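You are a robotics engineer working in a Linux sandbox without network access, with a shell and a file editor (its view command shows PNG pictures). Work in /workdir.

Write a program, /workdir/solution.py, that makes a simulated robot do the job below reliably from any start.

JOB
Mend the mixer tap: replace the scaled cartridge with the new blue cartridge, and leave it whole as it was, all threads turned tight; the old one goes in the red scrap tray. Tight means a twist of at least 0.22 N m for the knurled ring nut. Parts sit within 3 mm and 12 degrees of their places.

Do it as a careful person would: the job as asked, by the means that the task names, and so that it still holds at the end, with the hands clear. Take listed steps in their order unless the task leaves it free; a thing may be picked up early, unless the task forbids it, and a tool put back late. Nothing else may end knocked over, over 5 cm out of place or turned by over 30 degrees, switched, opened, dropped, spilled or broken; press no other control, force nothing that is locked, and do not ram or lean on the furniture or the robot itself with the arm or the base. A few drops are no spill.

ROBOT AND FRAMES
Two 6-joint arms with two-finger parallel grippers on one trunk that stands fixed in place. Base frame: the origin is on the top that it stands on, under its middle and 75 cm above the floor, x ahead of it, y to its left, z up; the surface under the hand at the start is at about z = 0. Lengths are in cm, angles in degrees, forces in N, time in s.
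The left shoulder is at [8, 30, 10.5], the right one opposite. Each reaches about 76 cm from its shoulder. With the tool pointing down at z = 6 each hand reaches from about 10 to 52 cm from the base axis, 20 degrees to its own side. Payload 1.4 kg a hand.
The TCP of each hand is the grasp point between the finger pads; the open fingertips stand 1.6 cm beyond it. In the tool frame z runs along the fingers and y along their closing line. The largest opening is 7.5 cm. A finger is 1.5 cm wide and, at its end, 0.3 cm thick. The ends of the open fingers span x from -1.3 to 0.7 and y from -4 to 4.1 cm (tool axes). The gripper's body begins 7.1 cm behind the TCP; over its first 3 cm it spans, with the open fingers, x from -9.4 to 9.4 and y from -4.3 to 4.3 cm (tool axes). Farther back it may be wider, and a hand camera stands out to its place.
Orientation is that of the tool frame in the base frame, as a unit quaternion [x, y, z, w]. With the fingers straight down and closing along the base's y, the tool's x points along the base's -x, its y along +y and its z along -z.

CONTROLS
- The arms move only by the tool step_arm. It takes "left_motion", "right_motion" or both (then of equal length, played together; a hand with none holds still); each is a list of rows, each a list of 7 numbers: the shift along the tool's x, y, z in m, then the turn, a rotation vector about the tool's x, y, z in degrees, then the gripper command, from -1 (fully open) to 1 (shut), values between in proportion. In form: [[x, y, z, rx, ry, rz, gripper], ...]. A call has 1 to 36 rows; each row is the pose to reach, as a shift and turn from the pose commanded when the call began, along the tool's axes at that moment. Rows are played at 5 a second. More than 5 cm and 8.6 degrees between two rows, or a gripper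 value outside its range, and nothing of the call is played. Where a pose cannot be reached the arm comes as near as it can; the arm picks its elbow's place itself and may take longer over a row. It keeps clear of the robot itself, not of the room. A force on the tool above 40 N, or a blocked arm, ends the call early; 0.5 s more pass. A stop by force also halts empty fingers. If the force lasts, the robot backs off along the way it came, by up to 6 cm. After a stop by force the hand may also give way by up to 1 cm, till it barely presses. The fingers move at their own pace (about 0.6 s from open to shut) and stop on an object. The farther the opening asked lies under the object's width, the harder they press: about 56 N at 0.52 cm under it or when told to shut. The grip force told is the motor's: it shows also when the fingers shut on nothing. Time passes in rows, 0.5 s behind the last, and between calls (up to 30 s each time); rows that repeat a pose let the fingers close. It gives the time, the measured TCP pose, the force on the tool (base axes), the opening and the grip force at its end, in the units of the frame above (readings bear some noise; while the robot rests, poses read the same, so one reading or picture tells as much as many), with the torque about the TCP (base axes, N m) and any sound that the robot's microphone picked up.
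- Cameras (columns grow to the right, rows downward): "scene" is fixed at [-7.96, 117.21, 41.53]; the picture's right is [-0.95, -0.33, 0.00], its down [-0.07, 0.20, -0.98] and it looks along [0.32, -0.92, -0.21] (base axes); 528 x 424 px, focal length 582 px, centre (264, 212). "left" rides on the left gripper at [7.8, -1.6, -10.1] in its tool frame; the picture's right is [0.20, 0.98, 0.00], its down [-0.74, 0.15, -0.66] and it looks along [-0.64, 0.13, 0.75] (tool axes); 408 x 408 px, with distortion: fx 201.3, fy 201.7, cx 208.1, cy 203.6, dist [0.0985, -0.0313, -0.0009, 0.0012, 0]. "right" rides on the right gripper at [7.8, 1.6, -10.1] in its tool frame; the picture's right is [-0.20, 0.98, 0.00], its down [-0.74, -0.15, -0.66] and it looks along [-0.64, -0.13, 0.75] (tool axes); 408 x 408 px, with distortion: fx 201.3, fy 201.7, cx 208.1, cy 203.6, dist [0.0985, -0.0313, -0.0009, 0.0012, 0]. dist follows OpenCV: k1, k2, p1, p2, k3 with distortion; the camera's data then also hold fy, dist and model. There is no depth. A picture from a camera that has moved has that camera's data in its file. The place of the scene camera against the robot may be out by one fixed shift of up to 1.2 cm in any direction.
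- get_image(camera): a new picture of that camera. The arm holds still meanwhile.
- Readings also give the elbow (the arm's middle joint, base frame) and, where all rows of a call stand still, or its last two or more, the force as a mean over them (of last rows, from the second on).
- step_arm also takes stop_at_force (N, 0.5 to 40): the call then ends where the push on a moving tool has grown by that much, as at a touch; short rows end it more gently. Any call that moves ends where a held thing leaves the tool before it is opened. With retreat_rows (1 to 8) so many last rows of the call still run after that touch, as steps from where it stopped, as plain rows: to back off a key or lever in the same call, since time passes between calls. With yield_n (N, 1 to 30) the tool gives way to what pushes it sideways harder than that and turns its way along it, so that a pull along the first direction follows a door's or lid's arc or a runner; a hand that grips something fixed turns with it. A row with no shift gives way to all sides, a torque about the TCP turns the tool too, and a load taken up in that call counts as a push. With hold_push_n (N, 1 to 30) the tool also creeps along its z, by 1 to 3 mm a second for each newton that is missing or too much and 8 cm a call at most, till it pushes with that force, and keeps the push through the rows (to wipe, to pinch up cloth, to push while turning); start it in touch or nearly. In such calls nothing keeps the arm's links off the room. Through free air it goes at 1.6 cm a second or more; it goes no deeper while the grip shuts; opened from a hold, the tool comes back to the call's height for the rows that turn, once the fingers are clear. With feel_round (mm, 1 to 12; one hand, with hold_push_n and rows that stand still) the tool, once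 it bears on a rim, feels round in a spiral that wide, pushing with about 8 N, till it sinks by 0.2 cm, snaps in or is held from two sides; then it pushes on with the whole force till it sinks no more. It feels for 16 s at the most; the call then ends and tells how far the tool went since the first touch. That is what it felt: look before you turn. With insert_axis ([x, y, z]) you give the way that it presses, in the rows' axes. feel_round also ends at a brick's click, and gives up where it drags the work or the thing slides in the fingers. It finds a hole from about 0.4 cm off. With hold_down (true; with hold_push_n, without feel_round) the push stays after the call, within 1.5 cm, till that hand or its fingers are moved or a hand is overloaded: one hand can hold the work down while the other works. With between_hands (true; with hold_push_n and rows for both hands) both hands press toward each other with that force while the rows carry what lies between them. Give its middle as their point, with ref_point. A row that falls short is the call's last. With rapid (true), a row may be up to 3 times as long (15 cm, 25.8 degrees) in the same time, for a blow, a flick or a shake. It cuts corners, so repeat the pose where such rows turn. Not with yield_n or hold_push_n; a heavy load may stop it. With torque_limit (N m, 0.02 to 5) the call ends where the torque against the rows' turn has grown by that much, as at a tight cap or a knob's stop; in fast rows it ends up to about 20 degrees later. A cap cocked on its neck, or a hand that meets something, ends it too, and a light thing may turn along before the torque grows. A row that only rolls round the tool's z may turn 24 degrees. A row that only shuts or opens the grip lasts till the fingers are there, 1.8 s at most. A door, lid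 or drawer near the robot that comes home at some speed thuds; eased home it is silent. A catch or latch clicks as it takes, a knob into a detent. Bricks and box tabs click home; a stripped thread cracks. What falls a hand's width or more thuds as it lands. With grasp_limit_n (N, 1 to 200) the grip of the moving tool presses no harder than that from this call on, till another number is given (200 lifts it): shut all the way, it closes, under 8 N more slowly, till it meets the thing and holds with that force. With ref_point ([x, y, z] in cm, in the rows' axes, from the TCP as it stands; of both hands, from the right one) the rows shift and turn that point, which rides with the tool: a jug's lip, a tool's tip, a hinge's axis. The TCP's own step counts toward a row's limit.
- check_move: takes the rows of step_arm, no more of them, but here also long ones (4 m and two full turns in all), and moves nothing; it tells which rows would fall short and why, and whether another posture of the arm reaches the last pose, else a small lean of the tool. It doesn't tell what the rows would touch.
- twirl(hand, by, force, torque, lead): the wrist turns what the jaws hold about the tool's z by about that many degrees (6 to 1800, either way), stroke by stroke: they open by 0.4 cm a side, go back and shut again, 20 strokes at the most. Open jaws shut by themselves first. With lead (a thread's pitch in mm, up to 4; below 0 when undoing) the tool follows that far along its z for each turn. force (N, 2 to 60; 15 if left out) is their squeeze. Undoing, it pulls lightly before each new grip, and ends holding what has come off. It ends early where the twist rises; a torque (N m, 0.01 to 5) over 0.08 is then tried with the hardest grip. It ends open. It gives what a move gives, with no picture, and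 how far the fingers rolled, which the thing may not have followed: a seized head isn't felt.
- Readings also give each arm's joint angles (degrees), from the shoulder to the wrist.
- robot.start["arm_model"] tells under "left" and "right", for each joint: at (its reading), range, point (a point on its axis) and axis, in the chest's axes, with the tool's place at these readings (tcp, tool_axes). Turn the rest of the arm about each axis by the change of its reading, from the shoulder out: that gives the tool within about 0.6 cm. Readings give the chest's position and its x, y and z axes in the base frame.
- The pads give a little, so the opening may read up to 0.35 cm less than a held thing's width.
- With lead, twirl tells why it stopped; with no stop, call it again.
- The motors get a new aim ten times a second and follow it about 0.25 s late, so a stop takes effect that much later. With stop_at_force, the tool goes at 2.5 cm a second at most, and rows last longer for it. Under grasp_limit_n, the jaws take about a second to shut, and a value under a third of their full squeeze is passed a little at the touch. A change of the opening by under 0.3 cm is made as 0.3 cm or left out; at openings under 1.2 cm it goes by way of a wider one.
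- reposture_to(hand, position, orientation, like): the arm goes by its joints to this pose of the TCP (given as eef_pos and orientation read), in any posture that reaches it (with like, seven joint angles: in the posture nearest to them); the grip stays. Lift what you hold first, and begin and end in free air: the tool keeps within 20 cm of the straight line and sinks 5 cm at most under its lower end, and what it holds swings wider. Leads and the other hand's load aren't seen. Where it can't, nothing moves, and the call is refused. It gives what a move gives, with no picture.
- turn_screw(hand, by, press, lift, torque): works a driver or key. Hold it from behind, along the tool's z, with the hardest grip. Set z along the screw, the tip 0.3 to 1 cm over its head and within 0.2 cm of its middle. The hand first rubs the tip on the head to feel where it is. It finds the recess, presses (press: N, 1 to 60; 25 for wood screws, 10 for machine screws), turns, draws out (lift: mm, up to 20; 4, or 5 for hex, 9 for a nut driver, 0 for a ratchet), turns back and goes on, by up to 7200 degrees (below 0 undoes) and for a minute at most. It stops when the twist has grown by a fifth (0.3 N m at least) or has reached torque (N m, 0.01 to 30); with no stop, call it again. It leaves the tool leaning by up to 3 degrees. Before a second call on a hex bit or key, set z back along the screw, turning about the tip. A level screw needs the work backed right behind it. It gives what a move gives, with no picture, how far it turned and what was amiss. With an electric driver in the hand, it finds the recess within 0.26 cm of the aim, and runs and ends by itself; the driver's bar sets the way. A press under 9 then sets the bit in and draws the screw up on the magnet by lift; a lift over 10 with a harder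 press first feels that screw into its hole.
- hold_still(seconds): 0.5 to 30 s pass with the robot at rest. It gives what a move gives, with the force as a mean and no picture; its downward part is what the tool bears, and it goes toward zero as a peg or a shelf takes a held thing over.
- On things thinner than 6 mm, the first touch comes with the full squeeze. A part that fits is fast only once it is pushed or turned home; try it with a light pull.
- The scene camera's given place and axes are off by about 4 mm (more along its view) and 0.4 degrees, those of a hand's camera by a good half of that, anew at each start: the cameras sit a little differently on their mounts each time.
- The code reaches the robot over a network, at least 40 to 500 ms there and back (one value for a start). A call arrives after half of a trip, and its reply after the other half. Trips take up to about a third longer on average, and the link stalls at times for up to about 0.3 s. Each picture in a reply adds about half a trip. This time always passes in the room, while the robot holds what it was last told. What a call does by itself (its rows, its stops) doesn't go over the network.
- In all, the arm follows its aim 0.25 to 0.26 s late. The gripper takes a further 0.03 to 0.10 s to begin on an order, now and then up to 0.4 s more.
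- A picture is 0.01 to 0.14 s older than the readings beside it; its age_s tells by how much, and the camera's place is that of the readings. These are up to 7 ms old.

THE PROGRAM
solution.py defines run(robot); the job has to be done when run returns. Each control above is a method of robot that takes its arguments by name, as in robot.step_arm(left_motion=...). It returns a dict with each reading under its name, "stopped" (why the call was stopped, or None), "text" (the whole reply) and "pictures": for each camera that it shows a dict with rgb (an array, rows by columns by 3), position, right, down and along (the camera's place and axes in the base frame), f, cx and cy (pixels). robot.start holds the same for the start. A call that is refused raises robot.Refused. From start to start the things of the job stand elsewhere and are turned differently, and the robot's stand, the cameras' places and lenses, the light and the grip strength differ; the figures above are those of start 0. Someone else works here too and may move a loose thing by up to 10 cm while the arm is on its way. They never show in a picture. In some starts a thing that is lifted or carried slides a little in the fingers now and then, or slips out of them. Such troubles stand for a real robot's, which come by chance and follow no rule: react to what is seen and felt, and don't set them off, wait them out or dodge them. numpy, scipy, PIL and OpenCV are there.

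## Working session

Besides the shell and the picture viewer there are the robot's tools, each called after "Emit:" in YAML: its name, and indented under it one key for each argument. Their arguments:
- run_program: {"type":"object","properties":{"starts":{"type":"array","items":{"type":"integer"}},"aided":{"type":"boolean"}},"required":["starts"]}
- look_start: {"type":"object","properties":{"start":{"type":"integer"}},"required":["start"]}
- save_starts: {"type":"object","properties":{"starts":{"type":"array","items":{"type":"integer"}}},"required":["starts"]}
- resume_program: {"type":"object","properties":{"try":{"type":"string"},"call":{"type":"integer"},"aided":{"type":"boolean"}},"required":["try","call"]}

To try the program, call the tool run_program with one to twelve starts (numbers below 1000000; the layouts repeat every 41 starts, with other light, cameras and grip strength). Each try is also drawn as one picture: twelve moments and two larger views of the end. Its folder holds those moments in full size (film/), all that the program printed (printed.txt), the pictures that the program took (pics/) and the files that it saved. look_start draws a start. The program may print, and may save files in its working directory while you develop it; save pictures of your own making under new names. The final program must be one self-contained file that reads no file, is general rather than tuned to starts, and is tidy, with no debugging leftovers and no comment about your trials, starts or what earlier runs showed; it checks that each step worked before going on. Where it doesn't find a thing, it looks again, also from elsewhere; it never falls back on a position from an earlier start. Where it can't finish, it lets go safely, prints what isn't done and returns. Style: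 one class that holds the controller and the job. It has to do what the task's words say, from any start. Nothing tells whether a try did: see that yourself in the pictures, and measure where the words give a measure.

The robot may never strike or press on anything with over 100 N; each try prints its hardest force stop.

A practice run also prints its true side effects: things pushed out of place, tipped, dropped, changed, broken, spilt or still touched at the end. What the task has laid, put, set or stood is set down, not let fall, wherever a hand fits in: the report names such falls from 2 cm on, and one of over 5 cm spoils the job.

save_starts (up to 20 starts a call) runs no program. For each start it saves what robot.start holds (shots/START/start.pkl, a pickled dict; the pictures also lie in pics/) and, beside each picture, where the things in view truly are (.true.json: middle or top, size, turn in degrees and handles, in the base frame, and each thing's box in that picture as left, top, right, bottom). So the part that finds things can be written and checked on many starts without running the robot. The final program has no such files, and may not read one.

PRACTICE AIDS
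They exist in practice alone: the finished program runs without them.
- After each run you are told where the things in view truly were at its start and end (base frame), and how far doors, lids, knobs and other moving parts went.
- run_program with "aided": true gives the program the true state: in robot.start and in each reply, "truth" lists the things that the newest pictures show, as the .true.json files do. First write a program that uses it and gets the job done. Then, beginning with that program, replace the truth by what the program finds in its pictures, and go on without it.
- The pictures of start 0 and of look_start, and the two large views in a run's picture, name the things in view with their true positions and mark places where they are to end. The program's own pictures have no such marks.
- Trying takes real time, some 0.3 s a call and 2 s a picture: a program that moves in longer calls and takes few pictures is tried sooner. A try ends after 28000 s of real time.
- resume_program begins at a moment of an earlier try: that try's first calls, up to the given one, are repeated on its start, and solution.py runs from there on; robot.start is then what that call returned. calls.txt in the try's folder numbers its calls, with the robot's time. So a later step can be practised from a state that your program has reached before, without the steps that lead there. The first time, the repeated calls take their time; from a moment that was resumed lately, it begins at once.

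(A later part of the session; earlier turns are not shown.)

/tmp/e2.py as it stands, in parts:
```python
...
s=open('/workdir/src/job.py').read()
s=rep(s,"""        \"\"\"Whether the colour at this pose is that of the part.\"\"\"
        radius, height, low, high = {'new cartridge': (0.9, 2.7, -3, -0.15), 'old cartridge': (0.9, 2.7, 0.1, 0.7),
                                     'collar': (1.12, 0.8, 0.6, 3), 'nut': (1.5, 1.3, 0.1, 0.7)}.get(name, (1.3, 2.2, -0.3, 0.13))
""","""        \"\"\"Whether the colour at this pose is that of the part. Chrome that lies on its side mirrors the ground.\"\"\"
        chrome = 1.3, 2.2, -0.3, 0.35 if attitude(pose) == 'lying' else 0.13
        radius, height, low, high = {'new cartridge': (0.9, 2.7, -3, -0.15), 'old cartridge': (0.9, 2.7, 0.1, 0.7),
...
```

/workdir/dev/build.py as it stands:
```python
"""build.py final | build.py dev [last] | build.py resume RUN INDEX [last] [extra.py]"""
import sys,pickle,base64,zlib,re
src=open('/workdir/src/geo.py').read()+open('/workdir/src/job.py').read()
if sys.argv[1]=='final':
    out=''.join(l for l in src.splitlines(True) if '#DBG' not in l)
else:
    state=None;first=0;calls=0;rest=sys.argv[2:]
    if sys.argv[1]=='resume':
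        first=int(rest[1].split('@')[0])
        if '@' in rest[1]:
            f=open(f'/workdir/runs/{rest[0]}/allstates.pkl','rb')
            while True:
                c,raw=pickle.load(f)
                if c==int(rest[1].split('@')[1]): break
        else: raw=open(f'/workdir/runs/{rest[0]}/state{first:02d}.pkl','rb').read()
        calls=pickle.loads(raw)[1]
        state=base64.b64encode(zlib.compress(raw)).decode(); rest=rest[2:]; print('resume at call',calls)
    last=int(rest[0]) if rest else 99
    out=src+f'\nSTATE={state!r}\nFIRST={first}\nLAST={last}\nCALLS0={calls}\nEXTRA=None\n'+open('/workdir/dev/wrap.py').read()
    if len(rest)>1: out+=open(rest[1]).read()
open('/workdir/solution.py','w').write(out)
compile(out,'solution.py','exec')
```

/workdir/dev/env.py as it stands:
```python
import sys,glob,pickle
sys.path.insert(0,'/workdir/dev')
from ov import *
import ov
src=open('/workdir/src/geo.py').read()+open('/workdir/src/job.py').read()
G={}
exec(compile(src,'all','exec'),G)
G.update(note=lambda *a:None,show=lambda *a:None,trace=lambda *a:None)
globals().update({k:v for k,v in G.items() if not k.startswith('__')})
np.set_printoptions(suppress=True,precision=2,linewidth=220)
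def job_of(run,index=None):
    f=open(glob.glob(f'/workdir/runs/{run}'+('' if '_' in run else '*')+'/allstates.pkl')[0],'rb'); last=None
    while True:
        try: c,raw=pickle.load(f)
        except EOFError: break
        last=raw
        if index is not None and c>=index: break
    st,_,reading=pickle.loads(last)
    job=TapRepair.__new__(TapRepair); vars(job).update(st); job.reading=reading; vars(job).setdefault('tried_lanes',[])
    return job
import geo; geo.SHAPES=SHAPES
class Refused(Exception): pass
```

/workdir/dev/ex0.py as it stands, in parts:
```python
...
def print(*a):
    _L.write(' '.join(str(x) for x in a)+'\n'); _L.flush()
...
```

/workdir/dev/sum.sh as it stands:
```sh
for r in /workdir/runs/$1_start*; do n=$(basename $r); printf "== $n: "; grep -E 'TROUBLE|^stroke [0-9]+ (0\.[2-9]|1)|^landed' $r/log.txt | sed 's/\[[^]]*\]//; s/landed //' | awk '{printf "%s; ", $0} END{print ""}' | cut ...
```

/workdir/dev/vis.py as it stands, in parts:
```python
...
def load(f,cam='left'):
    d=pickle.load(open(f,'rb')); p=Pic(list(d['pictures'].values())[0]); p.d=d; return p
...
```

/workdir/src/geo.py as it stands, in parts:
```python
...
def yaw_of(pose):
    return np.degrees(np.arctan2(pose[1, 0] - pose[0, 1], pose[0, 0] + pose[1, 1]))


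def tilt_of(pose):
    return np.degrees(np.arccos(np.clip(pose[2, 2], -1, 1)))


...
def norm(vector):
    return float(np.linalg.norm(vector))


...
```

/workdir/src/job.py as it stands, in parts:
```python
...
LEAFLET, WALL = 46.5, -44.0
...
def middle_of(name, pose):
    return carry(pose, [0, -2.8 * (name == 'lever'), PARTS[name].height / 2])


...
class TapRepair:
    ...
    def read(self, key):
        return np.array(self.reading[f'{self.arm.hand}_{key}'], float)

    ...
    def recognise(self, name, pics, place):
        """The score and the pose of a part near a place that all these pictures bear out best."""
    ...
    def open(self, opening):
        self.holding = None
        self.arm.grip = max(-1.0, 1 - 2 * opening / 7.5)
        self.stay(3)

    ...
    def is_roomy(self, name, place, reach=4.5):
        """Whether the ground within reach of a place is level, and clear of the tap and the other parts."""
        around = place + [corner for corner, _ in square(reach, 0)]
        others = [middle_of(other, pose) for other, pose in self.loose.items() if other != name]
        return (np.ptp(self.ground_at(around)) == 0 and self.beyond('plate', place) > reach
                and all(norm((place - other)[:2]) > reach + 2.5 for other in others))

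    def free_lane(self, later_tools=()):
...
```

Emit:
run_program:
  starts: [538492,133064,596911,333698,123766,814486,904519,603464,604876,514654,106822,698243]
  aided: true

```text
start 538492: the program ran to its end; ended at 1280 s after 887 calls; force stops 0; side effects: none; picture: runs/050_start538492/film.png
truly, at the start (base frame, cm): mixer tap middle [33.1, 15.1, 4.9], turned -125.0 degrees; blue cartridge middle [37.6, 35.9, 4.5], turned -85.0 degrees; dome cover middle [34.5, 14.2, 9.6], turned -125.0 degrees; mixer lever middle [32.2, 15.8, 13.2], turned -125.0 degrees; spare parts board middle [30.3, 41.3, 0.6], turned -85.0 degrees; red scrap tray middle [30.4, -11.7, 1.1], turned -61.0 degrees; mixer tap leaflet middle [58.2, 10.5, 13.3], turned -95.0 degrees
truly, at the end (base frame, cm): mixer tap middle [33.1, 15.1, 4.9], turned -125.0 degrees; dome cover middle [34.5, 14.2, 9.6], turned -125.0 degrees; mixer lever middle [32.2, 15.7, 13.2], turned -124.0 degrees; scaled cartridge middle [29.2, -9.5, 3.8], turned -153.0 degrees; red scrap tray top [30.4, -11.7, 0.4], turned -61.0 degrees; spare parts board middle [30.3, 41.2, 0.6], turned -85.0 degrees
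The tap is mended, and the old cartridge is in the tray.

start 133064: the program ran to its end; ended at 1153 s after 720 calls; force stops 0; side effects: none; picture: runs/050_start133064/film.png
truly, at the start (base frame, cm): mixer tap middle [26.3, 12.7, 4.9], turned -98.0 degrees; blue cartridge middle [38.3, 33.3, 4.5], turned -79.0 degrees; red collar ring middle [28.0, 12.5, 11.2], turned -98.0 degrees; dome cover middle [28.0, 12.5, 9.6], turned -98.0 degrees; mixer lever middle [25.2, 12.9, 13.2], turned -98.0 degrees; red scrap tray top [27.2, -15.7, 0.4], turned -95.0 degrees; spare parts board middle [30.4, 37.9, 0.6], turned -79.0 degrees; red scrap tray middle [27.2, -15.7, 1.1], turned -95.0 degrees; mixer tap leaflet middle [52.1, 0.2, 13.3], turned -99.0 degrees
truly, at the end (base frame, cm): mixer tap middle [26.3, 12.7, 4.9], turned -98.0 degrees; red collar ring middle [28.0, 12.5, 11.2], turned -98.0 degrees; dome cover middle [28.0, 12.5, 9.6], turned -100.0 degrees; mixer lever middle [25.2, 12.8, 13.2], turned -97.0 degrees; scaled cartridge middle [26.7, -13.9, 3.8], turned -94.0 degrees; spare parts board middle [30.4, 37.8, 0.6], turned -79.0 degrees
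The tap is mended, and the old cartridge is in the tray.

start 596911: the program ran to its end; ended at 1060 s after 725 calls; force stops 0; side effects: none; picture: runs/050_start596911/film.png
truly, at the start (base frame, cm): mixer tap middle [20.4, 14.5, 4.9], turned -97.0 degrees; blue cartridge middle [37.6, 31.1, 4.5], turned -95.0 degrees; red collar ring middle [22.1, 14.3, 11.2], turned -97.0 degrees; dome cover middle [22.1, 14.3, 9.6], turned -97.0 degrees; mixer lever middle [19.3, 14.7, 13.2], turned -97.0 degrees; red scrap tray top [29.9, -6.8, 0.4], turned -85.0 degrees; spare parts board middle [31.3, 37.7, 0.6], turned -95.0 degrees; mixer tap leaflet middle [58.1, 24.8, 13.3], turned -93.0 degrees; red scrap tray middle [29.9, -6.8, 1.1], turned -85.0 degrees
truly, at the end (base frame, cm): mixer tap middle [20.4, 14.5, 4.9], turned -97.0 degrees; red collar ring middle [22.2, 14.4, 11.2], turned -98.0 degrees; dome cover middle [22.1, 14.3, 9.6], turned -96.0 degrees; mixer lever middle [19.3, 14.6, 13.2], turned -96.0 degrees; scaled cartridge middle [28.9, -4.9, 3.8], turned -100.0 degrees; red scrap tray top [29.9, -6.8, 0.4], turned -85.0 degrees; spare parts board middle [31.3, 37.7, 0.6], turned -95.0 degrees; mixer tap leaflet middle [58.1, 24.8, 13.3], turned -93.0 degrees
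The tap is mended, and the old cartridge is in the tray.

start 333698: the program ran to its end; ended at 1185 s after 696 calls; force stops 0; side effects: none; picture: runs/050_start333698/film.png
truly, at the start (base frame, cm): mixer tap middle [29.2, 18.1, 4.9], turned -119.0 degrees; blue cartridge middle [35.5, 38.2, 4.5], turned -98.0 degrees; dome cover middle [30.7, 17.3, 9.6], turned -119.0 degrees; mixer lever middle [28.2, 18.6, 13.2], turned -119.0 degrees; red scrap tray top [29.3, -8.2, 0.4], turned -55.0 degrees; spare parts board middle [29.6, 45.1, 0.6], turned -98.0 degrees; red scrap tray middle [29.3, -8.2, 1.1], turned -55.0 degrees; mixer tap leaflet middle [58.0, 8.3, 13.3], turned -94.0 degrees
truly, at the end (base frame, cm): mixer tap middle [29.2, 18.1, 4.9], turned -119.0 degrees; dome cover middle [30.7, 17.3, 9.6], turned -119.0 degrees; mixer lever middle [28.2, 18.6, 13.2], turned -119.0 degrees; scaled cartridge middle [28.1, -6.3, 3.8], turned -148.0 degrees; red scrap tray top [29.3, -8.2, 0.4], turned -55.0 degrees; spare parts board middle [29.6, 45.1, 0.6], turned -98.0 degrees
The tap is mended, and the old cartridge is in the tray.

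start 123766: the program ran to its end; ended at 1143 s after 741 calls; force stops 0; side effects: none; picture: runs/050_start123766/film.png
truly, at the start (base frame, cm): mixer tap middle [33.8, 15.3, 4.9], turned -109.0 degrees; blue cartridge middle [35.6, 37.3, 4.5], turned -89.0 degrees; red collar ring middle [35.4, 14.7, 11.2], turned -109.0 degrees; dome cover middle [35.4, 14.7, 9.6], turned -109.0 degrees; mixer lever middle [32.8, 15.6, 13.2], turned -109.0 degrees; red scrap tray top [37.4, -9.3, 0.4], turned -118.0 degrees; mixer tap leaflet middle [57.4, 25.6, 13.3], turned -92.0 degrees; spare parts board middle [28.7, 43.1, 0.6], turned -89.0 degrees; red scrap tray middle [37.4, -9.3, 1.1], turned -118.0 degrees
truly, at the end (base frame, cm): mixer tap middle [33.8, 15.3, 4.9], turned -109.0 degrees; red collar ring middle [35.4, 14.7, 11.2], turned -35.0 degrees; dome cover middle [35.5, 14.7, 9.6], turned -107.0 degrees; mixer lever middle [32.8, 15.6, 13.2], turned -108.0 degrees; scaled cartridge middle [36.5, -7.7, 3.8], turned -119.0 degrees; red scrap tray top [37.4, -9.3, 0.4], turned -118.0 degrees; spare parts board middle [28.7, 43.1, 0.6], turned -89.0 degrees; mixer tap leaflet middle [57.4, 25.6, 13.3], turned -92.0 degrees
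The tap is mended, and the old cartridge is in the tray.

start 814486: the program ran to its end; ended at 1072 s after 739 calls; force stops 0; side effects: none; picture: runs/050_start814486/film.png
truly, at the start (base frame, cm): mixer tap middle [30.0, 12.5, 4.9], turned -88.0 degrees; blue cartridge middle [36.9, 28.3, 4.5], turned -94.0 degrees; dome cover middle [31.7, 12.6, 9.6], turned -88.0 degrees; mixer lever middle [28.9, 12.5, 13.2], turned -88.0 degrees; red scrap tray top [32.7, -17.8, 0.4], turned -100.0 degrees; spare parts board middle [30.5, 34.8, 0.6], turned -94.0 degrees; red scrap tray middle [32.7, -17.8, 1.1], turned -100.0 degrees; mixer tap leaflet middle [56.5, 17.2, 13.3], turned -88.0 degrees
truly, at the end (base frame, cm): mixer tap middle [30.0, 12.5, 4.9], turned -88.0 degrees; dome cover middle [31.7, 12.6, 9.6], turned -88.0 degrees; mixer lever middle [29.0, 12.5, 13.2], turned -87.0 degrees; scaled cartridge middle [31.4, -16.5, 3.8], turned -100.0 degrees; spare parts board middle [30.5, 34.8, 0.6], turned -94.0 degrees; mixer tap leaflet middle [56.5, 17.2, 13.3], turned -88.0 degrees
The tap is mended, and the old cartridge is in the tray.

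start 904519: the program ran to its end; ended at 1156 s after 721 calls; force stops 0; side effects: none; picture: runs/050_start904519/film.png
truly, at the start (base frame, cm): mixer tap middle [28.2, 5.5, 4.9], turned -65.0 degrees; blue cartridge middle [36.3, 23.9, 4.5], turned -93.0 degrees; dome cover middle [29.7, 6.3, 9.6], turned -65.0 degrees; mixer lever middle [27.2, 5.1, 13.2], turned -65.0 degrees; red scrap tray top [37.8, -16.8, 0.4], turned -75.0 degrees; spare parts board middle [29.8, 30.3, 0.6], turned -93.0 degrees; red scrap tray middle [37.8, -16.8, 1.1], turned -75.0 degrees; mixer tap leaflet middle [58.3, 16.3, 13.3], turned -94.0 degrees
truly, at the end (base frame, cm): mixer tap middle [28.2, 5.5, 4.9], turned -65.0 degrees; dome cover middle [29.7, 6.3, 9.6], turned -65.0 degrees; mixer lever middle [27.2, 5.1, 13.2], turned -65.0 degrees; scaled cartridge middle [37.7, -17.1, 3.8], turned -75.0 degrees; red scrap tray top [37.8, -16.8, 0.4], turned -75.0 degrees; spare parts board middle [29.8, 30.2, 0.6], turned -93.0 degrees
The tap is mended, and the old cartridge is in the tray.

start 603464: the program ran to its end; ended at 1074 s after 720 calls; force stops 0; side effects: none; picture: runs/050_start603464/film.png
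truly, at the start (base frame, cm): mixer tap middle [24.6, 17.8, 4.9], turned -70.0 degrees; blue cartridge middle [38.0, 36.5, 4.5], turned -100.0 degrees; red collar ring middle [26.2, 18.4, 11.2], turned -70.0 degrees; dome cover middle [26.2, 18.4, 9.6], turned -70.0 degrees; mixer lever middle [23.6, 17.4, 13.2], turned -70.0 degrees; red scrap tray top [36.8, -9.5, 0.4], turned -97.0 degrees; spare parts board middle [32.2, 43.6, 0.6], turned -100.0 degrees; mixer tap leaflet middle [58.2, 18.2, 13.3], turned -91.0 degrees; red scrap tray middle [36.8, -9.5, 1.1], turned -97.0 degrees
truly, at the end (base frame, cm): mixer tap middle [24.6, 17.8, 4.9], turned -70.0 degrees; red collar ring middle [26.2, 18.3, 11.2], turned -70.0 degrees; dome cover middle [26.2, 18.4, 9.6], turned -70.0 degrees; mixer lever middle [23.6, 17.4, 13.2], turned -70.0 degrees; scaled cartridge middle [35.4, -7.9, 3.8], turned -98.0 degrees; red scrap tray top [36.8, -9.5, 0.4], turned -97.0 degrees; spare parts board middle [32.2, 43.6, 0.6], turned -100.0 degrees; mixer tap leaflet middle [58.2, 18.2, 13.3], turned -91.0 degrees
The tap is mended, and the old cartridge is in the tray.

start 604876: the program ran to its end; ended at 1438 s after 894 calls; force stops 0; side effects: none; picture: runs/050_start604876/film.png
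truly, at the start (base frame, cm): mixer tap middle [20.4, -0.6, 4.9], turned -106.0 degrees; blue cartridge middle [35.7, 18.8, 4.5], turned -104.0 degrees; dome cover middle [22.0, -1.0, 9.6], turned -106.0 degrees; mixer lever middle [19.3, -0.3, 13.2], turned -106.0 degrees; red scrap tray top [32.9, -31.7, 0.4], turned -121.0 degrees; red scrap tray middle [32.9, -31.7, 1.1], turned -121.0 degrees; spare parts board middle [30.5, 26.3, 0.6], turned -104.0 degrees; mixer tap leaflet middle [57.5, -2.3, 13.3], turned -95.0 degrees
truly, at the end (base frame, cm): mixer tap middle [20.4, -0.6, 4.9], turned -106.0 degrees; dome cover middle [22.0, -1.0, 9.6], turned -105.0 degrees; mixer lever middle [19.3, -0.3, 13.2], turned -105.0 degrees; scaled cartridge middle [32.7, -29.8, 3.8], turned -122.0 degrees; red scrap tray top [32.9, -31.7, 0.4], turned -121.0 degrees; spare parts board middle [30.5, 26.3, 0.6], turned -104.0 degrees
The tap is mended, and the old cartridge is in the tray.

start 514654: the program ran to its end; ended at 5072 s after 1109 calls; force stops 0; side effects: none; picture: runs/050_start514654/film.png
truly, at the start (base frame, cm): mixer tap middle [19.9, 13.8, 4.9], turned -69.0 degrees; blue cartridge middle [35.7, 35.3, 4.5], turned -93.0 degrees; red collar ring middle [21.5, 14.4, 11.2], turned -69.0 degrees; dome cover middle [21.5, 14.4, 9.6], turned -69.0 degrees; mixer lever middle [18.9, 13.4, 13.2], turned -69.0 degrees; red scrap tray top [32.4, -13.2, 0.4], turned -104.0 degrees; spare parts board middle [29.2, 41.6, 0.6], turned -93.0 degrees; red scrap tray middle [32.4, -13.2, 1.1], turned -104.0 degrees; mixer tap leaflet middle [57.5, 11.6, 13.3], turned -85.0 degrees
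truly, at the end (base frame, cm): mixer tap middle [19.9, 13.8, 4.9], turned -69.0 degrees; blue cartridge middle [35.7, 35.3, 4.5], turned -93.0 degrees; red collar ring middle [21.5, 14.4, 11.2], turned -69.0 degrees; dome cover middle [21.5, 14.4, 9.6], turned -69.0 degrees; mixer lever middle [45.7, 28.8, 1.6], turned -165.0 degrees; scaled cartridge middle [21.3, 14.4, 10.1], turned -69.0 degrees; spare parts board middle [29.2, 41.6, 0.6], turned -93.0 degrees
Stopped: the lever was not found. Not done: take the lever off; take the collar off; take the dome off; take the nut off; get a hand to the old cartridge; put the old cartridge in the tray; fit the new cartridge; fit the nut; fit the dome; fit the collar; fit the lever; take the hand away.

start 106822: the program ran to its end; ended at 1051 s after 710 calls; force stops 0; side effects: none; picture: runs/050_start106822/film.png
truly, at the start (base frame, cm): mixer tap middle [23.8, 5.8, 4.9], turned -61.0 degrees; blue cartridge middle [35.8, 28.7, 4.5], turned -90.0 degrees; dome cover middle [25.3, 6.7, 9.6], turned -61.0 degrees; mixer lever middle [22.8, 5.3, 13.2], turned -61.0 degrees; red scrap tray top [27.8, -21.7, 0.4], turned -80.0 degrees; spare parts board middle [28.9, 34.6, 0.6], turned -90.0 degrees; mixer tap leaflet middle [54.9, 19.5, 13.3], turned -93.0 degrees; red scrap tray middle [27.8, -21.7, 1.1], turned -80.0 degrees
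truly, at the end (base frame, cm): mixer tap middle [23.8, 5.8, 4.9], turned -61.0 degrees; dome cover middle [25.3, 6.7, 9.6], turned -67.0 degrees; mixer lever middle [22.8, 5.3, 13.2], turned -61.0 degrees; scaled cartridge middle [27.8, -22.3, 3.8], turned -95.0 degrees; red scrap tray top [27.8, -21.7, 0.4], turned -80.0 degrees; spare parts board middle [28.9, 34.6, 0.6], turned -90.0 degrees; mixer tap leaflet middle [54.9, 19.5, 13.3], turned -93.0 degrees
The tap is mended, and the old cartridge is in the tray.

start 698243: the program ran to its end; ended at 1069 s after 744 calls; force stops 0; side effects: none; picture: runs/050_start698243/film.png
truly, at the start (base frame, cm): mixer tap middle [27.7, 9.4, 4.9], turned -54.0 degrees; blue cartridge middle [39.6, 32.7, 4.5], turned -89.0 degrees; dome cover middle [29.0, 10.4, 9.6], turned -54.0 degrees; mixer lever middle [26.8, 8.7, 13.2], turned -54.0 degrees; red scrap tray top [35.9, -16.9, 0.4], turned -120.0 degrees; spare parts board middle [32.7, 38.6, 0.6], turned -89.0 degrees; red scrap tray middle [35.9, -16.9, 1.1], turned -120.0 degrees; mixer tap leaflet middle [58.2, 10.0, 13.3], turned -91.0 degrees
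truly, at the end (base frame, cm): mixer tap middle [27.7, 9.4, 4.9], turned -54.0 degrees; dome cover middle [29.0, 10.4, 9.6], turned -27.0 degrees; mixer lever middle [26.8, 8.8, 13.2], turned -54.0 degrees; scaled cartridge middle [35.6, -17.4, 3.8], turned -120.0 degrees; red scrap tray top [35.9, -16.9, 0.4], turned -120.0 degrees; spare parts board middle [32.7, 38.6, 0.6], turned -89.0 degrees
The tap is mended, and the old cartridge is in the tray.
```

```bash
cd /workdir; bash dev/sum.sh 050
```

```text
== 050_start106822: TROUBLE the dome slipped out of the fingers ; new cartridge -0.03 ; nut 0.54 ; stroke 6 0.62; dome 0.00 ; collar -0.04 ; lever 0.00 ; 
== 050_start123766: new cartridge -0.26 ; nut 0.48 ; stroke 6 0.51; dome 1.57 ; dome -0.04 ; collar -0.15 ; lever 0.01 ; 
== 050_start133064: new cartridge -0.20 ; nut 0.90 ; nut 0.44 ; stroke 6 0.69; dome -0.07 ; collar -0.07 ; lever 0.02 ; 
== 050_start333698: new cartridge -0.19 ; nut 0.52 ; stroke 6 0.54; dome 0.00 ; collar -0.07 ; lever 0.02 ; 
== 050_start514654: TROUBLE the lever slipped out of the fingers ; TROUBLE the lever was not found ; TROUBLE the lever was not found ; TROUBLE the lever was not found ; TROUBLE the lever was not found ; TROUBLE the lever was not found ; TROUBLE the lever was not found ; TROUBLE the lever was not found ; TROUBLE the lever was not found ; 
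== 050_start538492: new cartridge -0.24 ; nut 0.54 ; stroke 6 0.57; dome 1.43 ; dome 1.36 ; dome -0.09 ; collar -0.05 ; TROUBLE the lever slipped out of the fingers ; lever 0.05 ; 
== 050_start596911: new cartridge -0.18 ; nut 0.38 ; stroke 6 0.71; dome 0.02 ; collar -0.08 ; lever 0.08 ; 
== 050_start603464: new cartridge -0.46 ; nut 0.49 ; stroke 6 0.58; dome 0.07 ; collar -0.02 ; lever -0.08 ; 
== 050_start604876: TROUBLE the nut has moved ; new cartridge -0.18 ; nut 0.31 ; stroke 6 0.55; dome 0.05 ; collar 0.35 ; TROUBLE the collar does not sit right in the fingers ; collar 0.58 ; TROUBLE the collar does not sit right in the fingers ; collar -0.09 ; lever -0.07 ; 
== 050_start698243: new cartridge -0.12 ; nut 0.93 ; nut 0.51 ; stroke 6 1.07; TROUBLE the dome has moved ; dome 0.01 ; collar -0.06 ; lever -0.03 ; 
== 050_start814486: new cartridge -0.25 ; TROUBLE the nut has moved ; nut 0.72 ; stroke 7 0.56; dome -0.02 ; collar -0.05 ; lever 0.18 ; 
== 050_start904519: new cartridge -0.14 ; nut 0.33 ; stroke 6 0.61; dome -0.12 ; collar -0.23 ; lever 0.04 ; 
```

```bash
cd /workdir && L=runs/050_start514654/log.txt; awk '/===== 1 /{p=1} /not found/{c++} c<1&&p' $L | grep -E '^(search|examined|TROUBLE)|truth.*mixer.leve' | sed -E 's/ *truth.*(mixer.leve[^;]*).*/   T \1/; s/array//g; s/ +/ /g' | cut -c1-190 | head -30; grep -n hypothesis $L | awk -F'[][]' '{split($2,a," "); if ((a[1]-45.7)^2+(a[2]-28.8)^2<16) print}' | cut -c1-170 | head -24
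```

```text
 T mixer.leve [19.1, 13.3, 16.2] y-70 t1
TROUBLE the lever slipped out of the fingers ['remove', 'put_by', 'free_spot', 'view', 'travel', 'play', 'lose_hold']
 T mixer.leve [45.7, 28.8, 1.6] y-165 t50
search lever [28.83 29.29 0.25] [(([22.38, 14.31, 0.21]), 20), (([35.16, 31.38, 1.75]), 12), (([40.39, 36.91, 1.82]), 9), (([55.22, 25.82, 1.51]), 9)]
search lever [30.9 27.82 0. ] [(([22.38, 14.31, 0.21]), 20), (([35.34, 31.31, 1.77]), 16), (([35.31, 31.29, 1.8 ]), 16), (([40.13, 37.48, 1.77]), 13)]
search lever [20. 30. 0.] [(([22.38, 14.31, 0.21]), 20), (([35.34, 31.31, 1.77]), 16), (([40.13, 36.4 , 2.84]), 16), (([35.31, 31.29, 1.8 ]), 16)]
search lever [27.65 42.5 0. ] [(([22.38, 14.31, 0.21]), 20), (([35.34, 31.31, 1.77]), 16), (([40.13, 36.4 , 2.84]), 16), (([35.31, 31.29, 1.8 ]), 16)]
search lever [25.15 13.93 0. ] [(([22.38, 14.31, 0.21]), 20), (([35.34, 31.31, 1.77]), 16), (([40.13, 36.4 , 2.84]), 16), (([35.31, 31.29, 1.8 ]), 16)]
search lever [44.85 26.6 0. ] [(([52.71, 26.06, 1.44]), 21), (([52.71, 26.06, 1.43]), 21), (([22.38, 14.31, 0.21]), 20), (([35.34, 31.31, 1.77]), 16)]
search lever [13. 17.88 0. ] [(([22.38, 14.31, 0.21]), 20), (([35.34, 31.31, 1.77]), 16), (([40.13, 36.4 , 2.84]), 16), (([35.31, 31.29, 1.8 ]), 16)]
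search lever [13. 42.12 0. ] [(([22.38, 14.31, 0.21]), 20), (([35.34, 31.31, 1.77]), 16), (([40.13, 36.4 , 2.84]), 16), (([35.31, 31.29, 1.8 ]), 16)]
search lever [41.35 46.48 0. ] [(([22.38, 14.31, 0.21]), 20), (([35.34, 31.31, 1.77]), 16), (([40.13, 36.4 , 2.84]), 16), (([35.31, 31.29, 1.8 ]), 16)]
search lever [37.95 7.63 0. ] [(([22.38, 14.31, 0.21]), 20), (([35.34, 31.31, 1.77]), 16), (([40.13, 36.4 , 2.84]), 16), (([35.31, 31.29, 1.8 ]), 16)]
search lever [16.57 52.66 0. ] [(([22.38, 14.31, 0.21]), 20), (([35.34, 31.31, 1.77]), 16), (([40.13, 36.4 , 2.84]), 16), (([35.31, 31.29, 1.8 ]), 16)]
search lever [14.55 6.51 0. ] [(([22.38, 14.31, 0.21]), 20), (([35.34, 31.31, 1.77]), 16), (([40.13, 36.4 , 2.84]), 16), (([35.31, 31.29, 1.8 ]), 16)]
search lever [28.37 61.95 0. ] [(([22.38, 14.31, 0.21]), 20), (([35.34, 31.31, 1.77]), 16), (([40.13, 36.4 , 2.84]), 16), (([35.31, 31.29, 1.8 ]), 16)]
search lever [25.5 -3.77 0. ] [(([22.38, 14.31, 0.21]), 20), (([35.34, 31.31, 1.77]), 16), (([40.13, 36.4 , 2.84]), 16), (([35.31, 31.29, 1.8 ]), 16)]
search lever [ 1.66 54.62 0. ] [(([22.38, 14.31, 0.21]), 20), (([35.34, 31.31, 1.77]), 16), (([40.13, 36.4 , 2.84]), 16), (([35.31, 31.29, 1.8 ]), 16)]
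717:  hypothesis [46.23 28.67  1.77] tilt 0.36 yaw -165.66 ['s0.49 e6', 's0.40 e0', 's0.39 e-3'] 3.63 0
718:  hypothesis [46.57 28.78  1.53] tilt 90.82 yaw -177.18 ['s0.49 e4', 's0.26 e-18', 's0.40 e-11'] -11.79 0
720:  hypothesis [46.81 28.75  1.8 ] tilt 0.54 yaw -177.92 ['s0.52 e4', 's0.42 e-5', 's0.32 e-13'] -14.89 1
722:  hypothesis [46.25 28.83  1.85] tilt 90.19 yaw -169.67 ['s0.41 e1', 's0.38 e-6', 's0.52 e-2'] 7.38 1
723:  hypothesis [46.01 28.94  1.78] tilt 90.09 yaw 178.58 ['s0.35 e-3', 's0.45 e-2', 's0.46 e-1'] 8.38 0
724:  hypothesis [47.79 29.03  1.8 ] tilt 89.05 yaw -154.81 ['s0.45 e-3', 's0.33 e-7', 's0.32 e-7'] -3.77 0
725:  hypothesis [46.23 28.87  1.44] tilt 179.42 yaw 58.67 ['s0.41 e-5', 's0.43 e1', 's0.49 e2'] -2.16 0
726:  hypothesis [46.91 28.85  1.61] tilt 179.15 yaw -79.25 ['s0.31 e-14', 's0.28 e-12', 's0.31 e-14'] -40.12 0
728:  hypothesis [46.06 28.73  1.94] tilt 0.99 yaw -161.38 ['s0.56 e9', 's0.45 e1', 's0.38 e-7'] 1.92 1
729:  hypothesis [46.74 28.95  1.56] tilt 178.62 yaw -20.46 ['s0.40 e-5', 's0.41 e1', 's0.44 e-1'] -5.88 0
730:  hypothesis [47.88 28.87  1.77] tilt 90.20 yaw 142.59 ['s0.41 e-4', 's0.48 e-2', 's0.38 e-8'] 0.65 0
731:  hypothesis [47.84 28.37  1.35] tilt 179.30 yaw -24.05 ['s0.31 e-18', 's0.35 e-5', 's0.30 e-17'] -40.39 0
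732:  hypothesis [45.09 28.12  1.34] tilt 0.99 yaw -128.03 ['s0.30 e-12', 's0.41 e-8', 's0.28 e-29'] -49.79 0
733:  hypothesis [48.06 29.99  1.78] tilt 90.27 yaw -14.22 ['s0.19 e-24', 's0.25 e-12', 's0.29 e-17'] -38.56 0
734:  hypothesis [47.39 28.9   1.76] tilt 90.19 yaw -9.09 ['s0.20 e-24', 's0.26 e-13', 's0.36 e-11'] -33.51 0
735:  hypothesis [47.83 29.93  1.82] tilt 89.24 yaw 133.34 ['s0.27 e-18', 's0.16 e-22', 's0.18 e-18'] -44.49 0
736:  hypothesis [46.39 28.84  1.56] tilt 178.89 yaw -9.15 ['s0.41 e-5', 's0.43 e1', 's0.45 e2'] -2.79 0
737:  hypothesis [46.53 28.87  1.37] tilt 179.48 yaw 143.19 ['s0.39 e-3', 's0.38 e4', 's0.48 e1'] 1.32 0
738:  hypothesis [47.98 29.15  1.82] tilt 91.16 yaw -133.95 ['s0.32 e-15', 's0.27 e-17', 's0.42 e-3'] -21.36 0
739:  hypothesis [46.27 28.44  1.58] tilt 0.18 yaw -167.67 ['s0.46 e5', 's0.38 e-2', 's0.38 e-4'] -1.38 0
740:  hypothesis [46.6  29.5   1.81] tilt 90.18 yaw -166.23 ['s0.31 e-10', 's0.37 e-6', 's0.42 e-4'] -5.78 0
741:  hypothesis [46.08 29.25  1.75] tilt 89.79 yaw -2.35 ['s0.28 e-13', 's0.27 e-17', 's0.36 e-5'] -19.83 0
742:  hypothesis [45.66 28.89  1.8 ] tilt 89.95 yaw 175.48 ['s0.40 e-4', 's0.31 e-8', 's0.40 e-4'] -1.78 0
743:  hypothesis [47.63 27.81  1.65] tilt 1.64 yaw -173.83 ['s0.26 e-16', 's0.28 e-15', 's0.42 e-8'] -40.46 0
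```

```bash
cd /workdir && L=runs/050_start514654/log.txt; sed -n 700,717p $L | grep -o 'fit[0-9]*' | tr '\n' ' '; N=$(sed -n 700,717p $L | grep -o 'fit[0-9]*' | tail -3 | sed 's/fit//; s/$/r/' | tr '\n' ' '); python3 dev/ov.py 050_start514654 3 2 100 $N; grep -h 'truth' runs/0[345]*/log.txt | tr ';' '\n' | grep 'mixer.leve' | sed -E 's/.*\[(.*)\] y.* t(.*)/\1,\2/' | awk -F, '$3<2.6 {k=int($4/5+0.5)*5; z[k]=z[k] " " $3; c[k]++} END{for(k in c) print k, c[k]}' | sort -n | tr '\n' ';'
```

```text
fit064 fit065 fit066 0 255;5 2;25 2;30 1;45 1;50 1;90 22;155 1;165 2;170 4;180 92;
```

View /tmp/a.png

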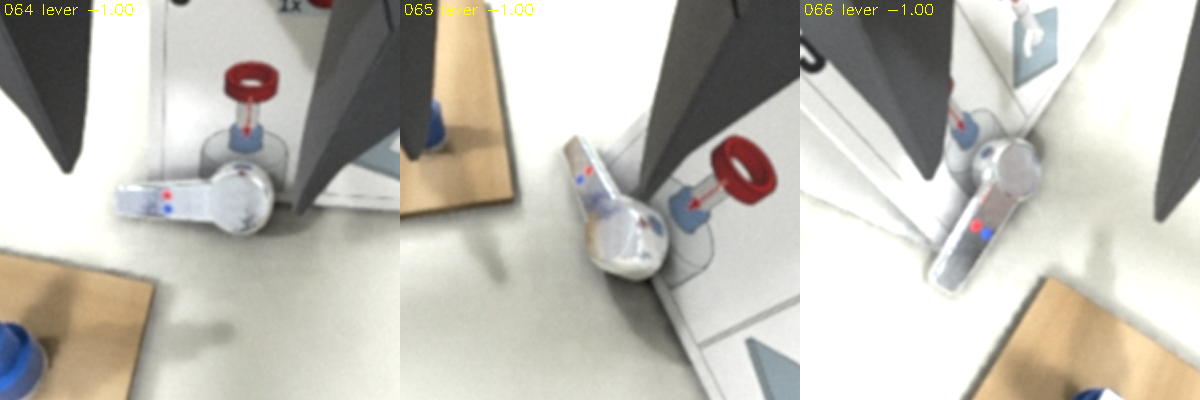

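```bash
cd /workdir && python3 - <<'E'
p='src/job.py'; s=open(p).read()
old='''        """Whether the ground within reach of a place is level, and clear of the tap and the other parts."""
'''
new='''        """Whether the ground within reach of a place is level, and clear of the tap, the leaflet and other parts."""
'''
assert old in s; s=s.replace(old,new)
old='''                and all(norm((place - other)[:2]) > reach + 2.5 for other in others))
'''
new='''                and place[0] + reach < LEAFLET and all(norm((place - other)[:2]) > reach + 2.5 for other in others))
'''
assert old in s; s=s.replace(old,new)
open(p,'w').write(s)
E
awk 'length>120 && !/#DBG/' src/*.py
OMP_NUM_THREADS=1 python3 - <<'E'
import sys,time; sys.path.insert(0,'/workdir/dev')
from env import *
import env
run='050_start514654'
P=[load(run,n) for n in (64,65,66)]
job=job_of(run,P[-1][1]['call']); print(P[-1][1]['call'], P[0][1]['fit']['pose'][:3,3])
t=time.time(); s,pose=job.recognise('lever',[p for p,_ in P],P[0][1]['fit']['pose'][:3,3]); print(s,time.time()-t)
if pose is not None: print(middle_of('lever',pose),tilt_of(pose),yaw_of(pose))
E
grep -n -m1 -B2 -A6 'TROUBLE' runs/050_start514654/log.txt | cut -c1-120
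```

```text
154 [45.93 28.38  1.43]
58.47082050749205 14.169668197631836
[46.46 28.87  1.73] 52.63101921180323 -173.55980582825964
101-      [fit018]
102-    #47 t103.4 n17 l [26.89 40.84 20.  ] err [  1.94 -11.55  -0.79] [-2.1  0.7 -2.3] F [-0.3, 0.3, -1.4] T [-0.03, -
103:TROUBLE the lever slipped out of the fingers ['remove', 'put_by', 'free_spot', 'view', 'travel', 'play', 'lose_hold'
104-    #48 t104.4 n2 l [28.83 29.29 19.21] err [0. 0. 0.] [-0.  0.  0.] F [-0.7, 0.2, -1.3] T [-0.01, 0.04, -0.04] w 0.
105-    #49 t105.3 n2 l [28.83 29.29 19.21] err [0. 0. 0.] [-0.  0.  0.] F [0.4, 0.7, 0.1] T [-0.01, 0.03, -0.05] w 0.00
106-    #51 t108.5 n9 l [25.83 29.39 19.  ] err [ 0.24  0.17 -0.04] [ 0.4 -0.3  0.9] F [3.6, 0.1, 3.4] T [0.04, -0.02, 0
107-      truth mixer.leve [45.7, 28.8, 1.6] y-165 t50; tap.leaf [57.6, 11.6, 13.3] y-85 t0
108-  tint lever [-0.69 -0.28]
109-  tint lever [0.14 0.08]
```

```bash
cd /workdir && python3 dev/build.py resume 050_start514654 1@49 1
```

```text
resume at call 49
```

Emit:
resume_program:
  try: "050_start514654"
  call: 49
  aided: true

```text
start 514654: the program ran to its end; ended at 1177 s after 258 calls; force stops 0; side effects: none; picture: runs/051_start514654/film.png
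truly, at the start (base frame, cm): mixer tap middle [19.9, 13.8, 4.9], turned -69.0 degrees; blue cartridge middle [35.7, 35.3, 4.5], turned -93.0 degrees; red collar ring middle [21.5, 14.4, 11.2], turned -69.0 degrees; dome cover middle [21.5, 14.4, 9.6], turned -69.0 degrees; mixer lever middle [18.9, 13.4, 13.2], turned -69.0 degrees; red scrap tray top [32.4, -13.2, 0.4], turned -104.0 degrees; spare parts board middle [29.2, 41.6, 0.6], turned -93.0 degrees; red scrap tray middle [32.4, -13.2, 1.1], turned -104.0 degrees; mixer tap leaflet middle [57.5, 11.6, 13.3], turned -85.0 degrees
truly, at the end (base frame, cm): mixer tap middle [19.9, 13.8, 4.9], turned -69.0 degrees; blue cartridge middle [35.7, 35.3, 4.5], turned -93.0 degrees; red collar ring middle [21.5, 14.4, 11.2], turned -69.0 degrees; dome cover middle [21.5, 14.4, 9.6], turned -69.0 degrees; mixer lever middle [22.2, 47.4, 2.3], turned 34.0 degrees; scaled cartridge middle [21.3, 14.4, 10.1], turned -69.0 degrees; red scrap tray top [32.4, -13.2, 0.4], turned -104.0 degrees; spare parts board middle [29.2, 41.6, 0.6], turned -93.0 degrees
The tap is mended, and the old cartridge is in the tray.
```

```bash
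cd /workdir; grep -E '^(spot|examined|TROUBLE|GRASP|clearest|held)|truth.*mixer.leve' runs/051_*/log.txt | sed -E 's/ *truth.*(mixer.leve[^;]*).*/   T \1/' | cut -c1-150 | head -40
```

```text
   T mixer.leve [45.7, 28.8, 1.6] y-165 t50
TROUBLE the lever was not found ['remove', 'put_by', 'find_part']
examined lever [46.5  28.92  1.57] tilt 53.37 yaw -172.46 score 64.05
clearest 244.07 [46.61 26.17  0.19] 92.27 [-0.1  -0.03  2.9   0.    0.   15.  ]
clearest 1.72 [29.38 43.5   1.35] -15.00 [-0.1  -0.12  2.76 -0.9  -0.   15.02]
   T mixer.leve [30.9, 42.6, 5.3] y88 t49
held lever [-0.    0.02 -0.04 -0.11  1.1  -1.11] support 0.42
   T mixer.leve [30.7, 41.5, 2.3] y85 t0
examined lever [31.43 41.92  2.45] tilt 1.52 yaw 85.60 score 57.64
clearest 0.46 [28.64 42.14  1.21] 85.60 [ -0.04   0.09   1.85   0.     0.   -66.  ]
GRASP lever [ -0.02   0.08   1.85   0.01   1.61 -66.  ]
spot lever [28.79 42.11  1.17] 86.15 tilt 0.08 moved [ 0.15 -0.03 -0.04] support 0.59
spot lever [28.87 42.05  1.15] 86.50 tilt 0.07 moved [ 0.08 -0.07 -0.02] support 0.63
   T mixer.leve [30.9, 42.2, 3.8] y94 t0
held lever [ 0.03 -0.04  0.04 -0.24  0.96  9.15] support 0.69
   T mixer.leve [29.1, 41.3, 19.4] y100 t10
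clearest 60.61 [21.42 50.18  1.35] 37.48 [ -0.02   0.15   1.83  -0.01   0.48 -74.85]
   T mixer.leve [22.2, 47.6, 5.0] y37 t2
held lever [-0.03  0.01  0.01  0.07  0.48  1.27] support 0.62
   T mixer.leve [22.2, 47.4, 2.3] y34 t0
spot lever [21.4  50.04  1.37] 35.13 tilt 0.07 moved [ 0.08 -0.1  -0.02] support 0.63
```

```bash
cd /workdir && cp src/job.py dev/job_v17.py && python3 dev/build.py final && cp solution.py dev/final_v3.py && awk 'length>120' solution.py; grep -nE 'note\(|show\(|trace\(|checkpoint|truth|DBG|pickle' solution.py; python3 -c "import solution; print('ok')"; diff dev/final_v2.py solution.py
```

```text
ok
894c894,897
<         """Whether the colour at this pose is that of the part. Chrome that lies on its side mirrors the ground."""
---
>         """Whether the colour at this pose is that of the part, on a scale from blue through grey to red.
> 
>         Chrome mirrors the room, so other hues count as grey; on its side it also mirrors the ground.
>         """
901c904
<         return len(points) > 3 and low < np.median(tint(pic, points)[1]) < high
---
>         return len(points) > 3 and low < np.median([*np.median(tint(pic, points), 1), 0]) < high
1319c1322
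<         """Whether the ground within reach of a place is level, and clear of the tap and the other parts."""
---
>         """Whether the ground within reach of a place is level, and clear of the tap, the leaflet and other parts."""
1323c1326
<                 and all(norm((place - other)[:2]) > reach + 2.5 for other in others))
---
>                 and place[0] + reach < LEAFLET and all(norm((place - other)[:2]) > reach + 2.5 for other in others))
1660c1663
<         for count in range(14):
---
>         for _ in range(14):
```

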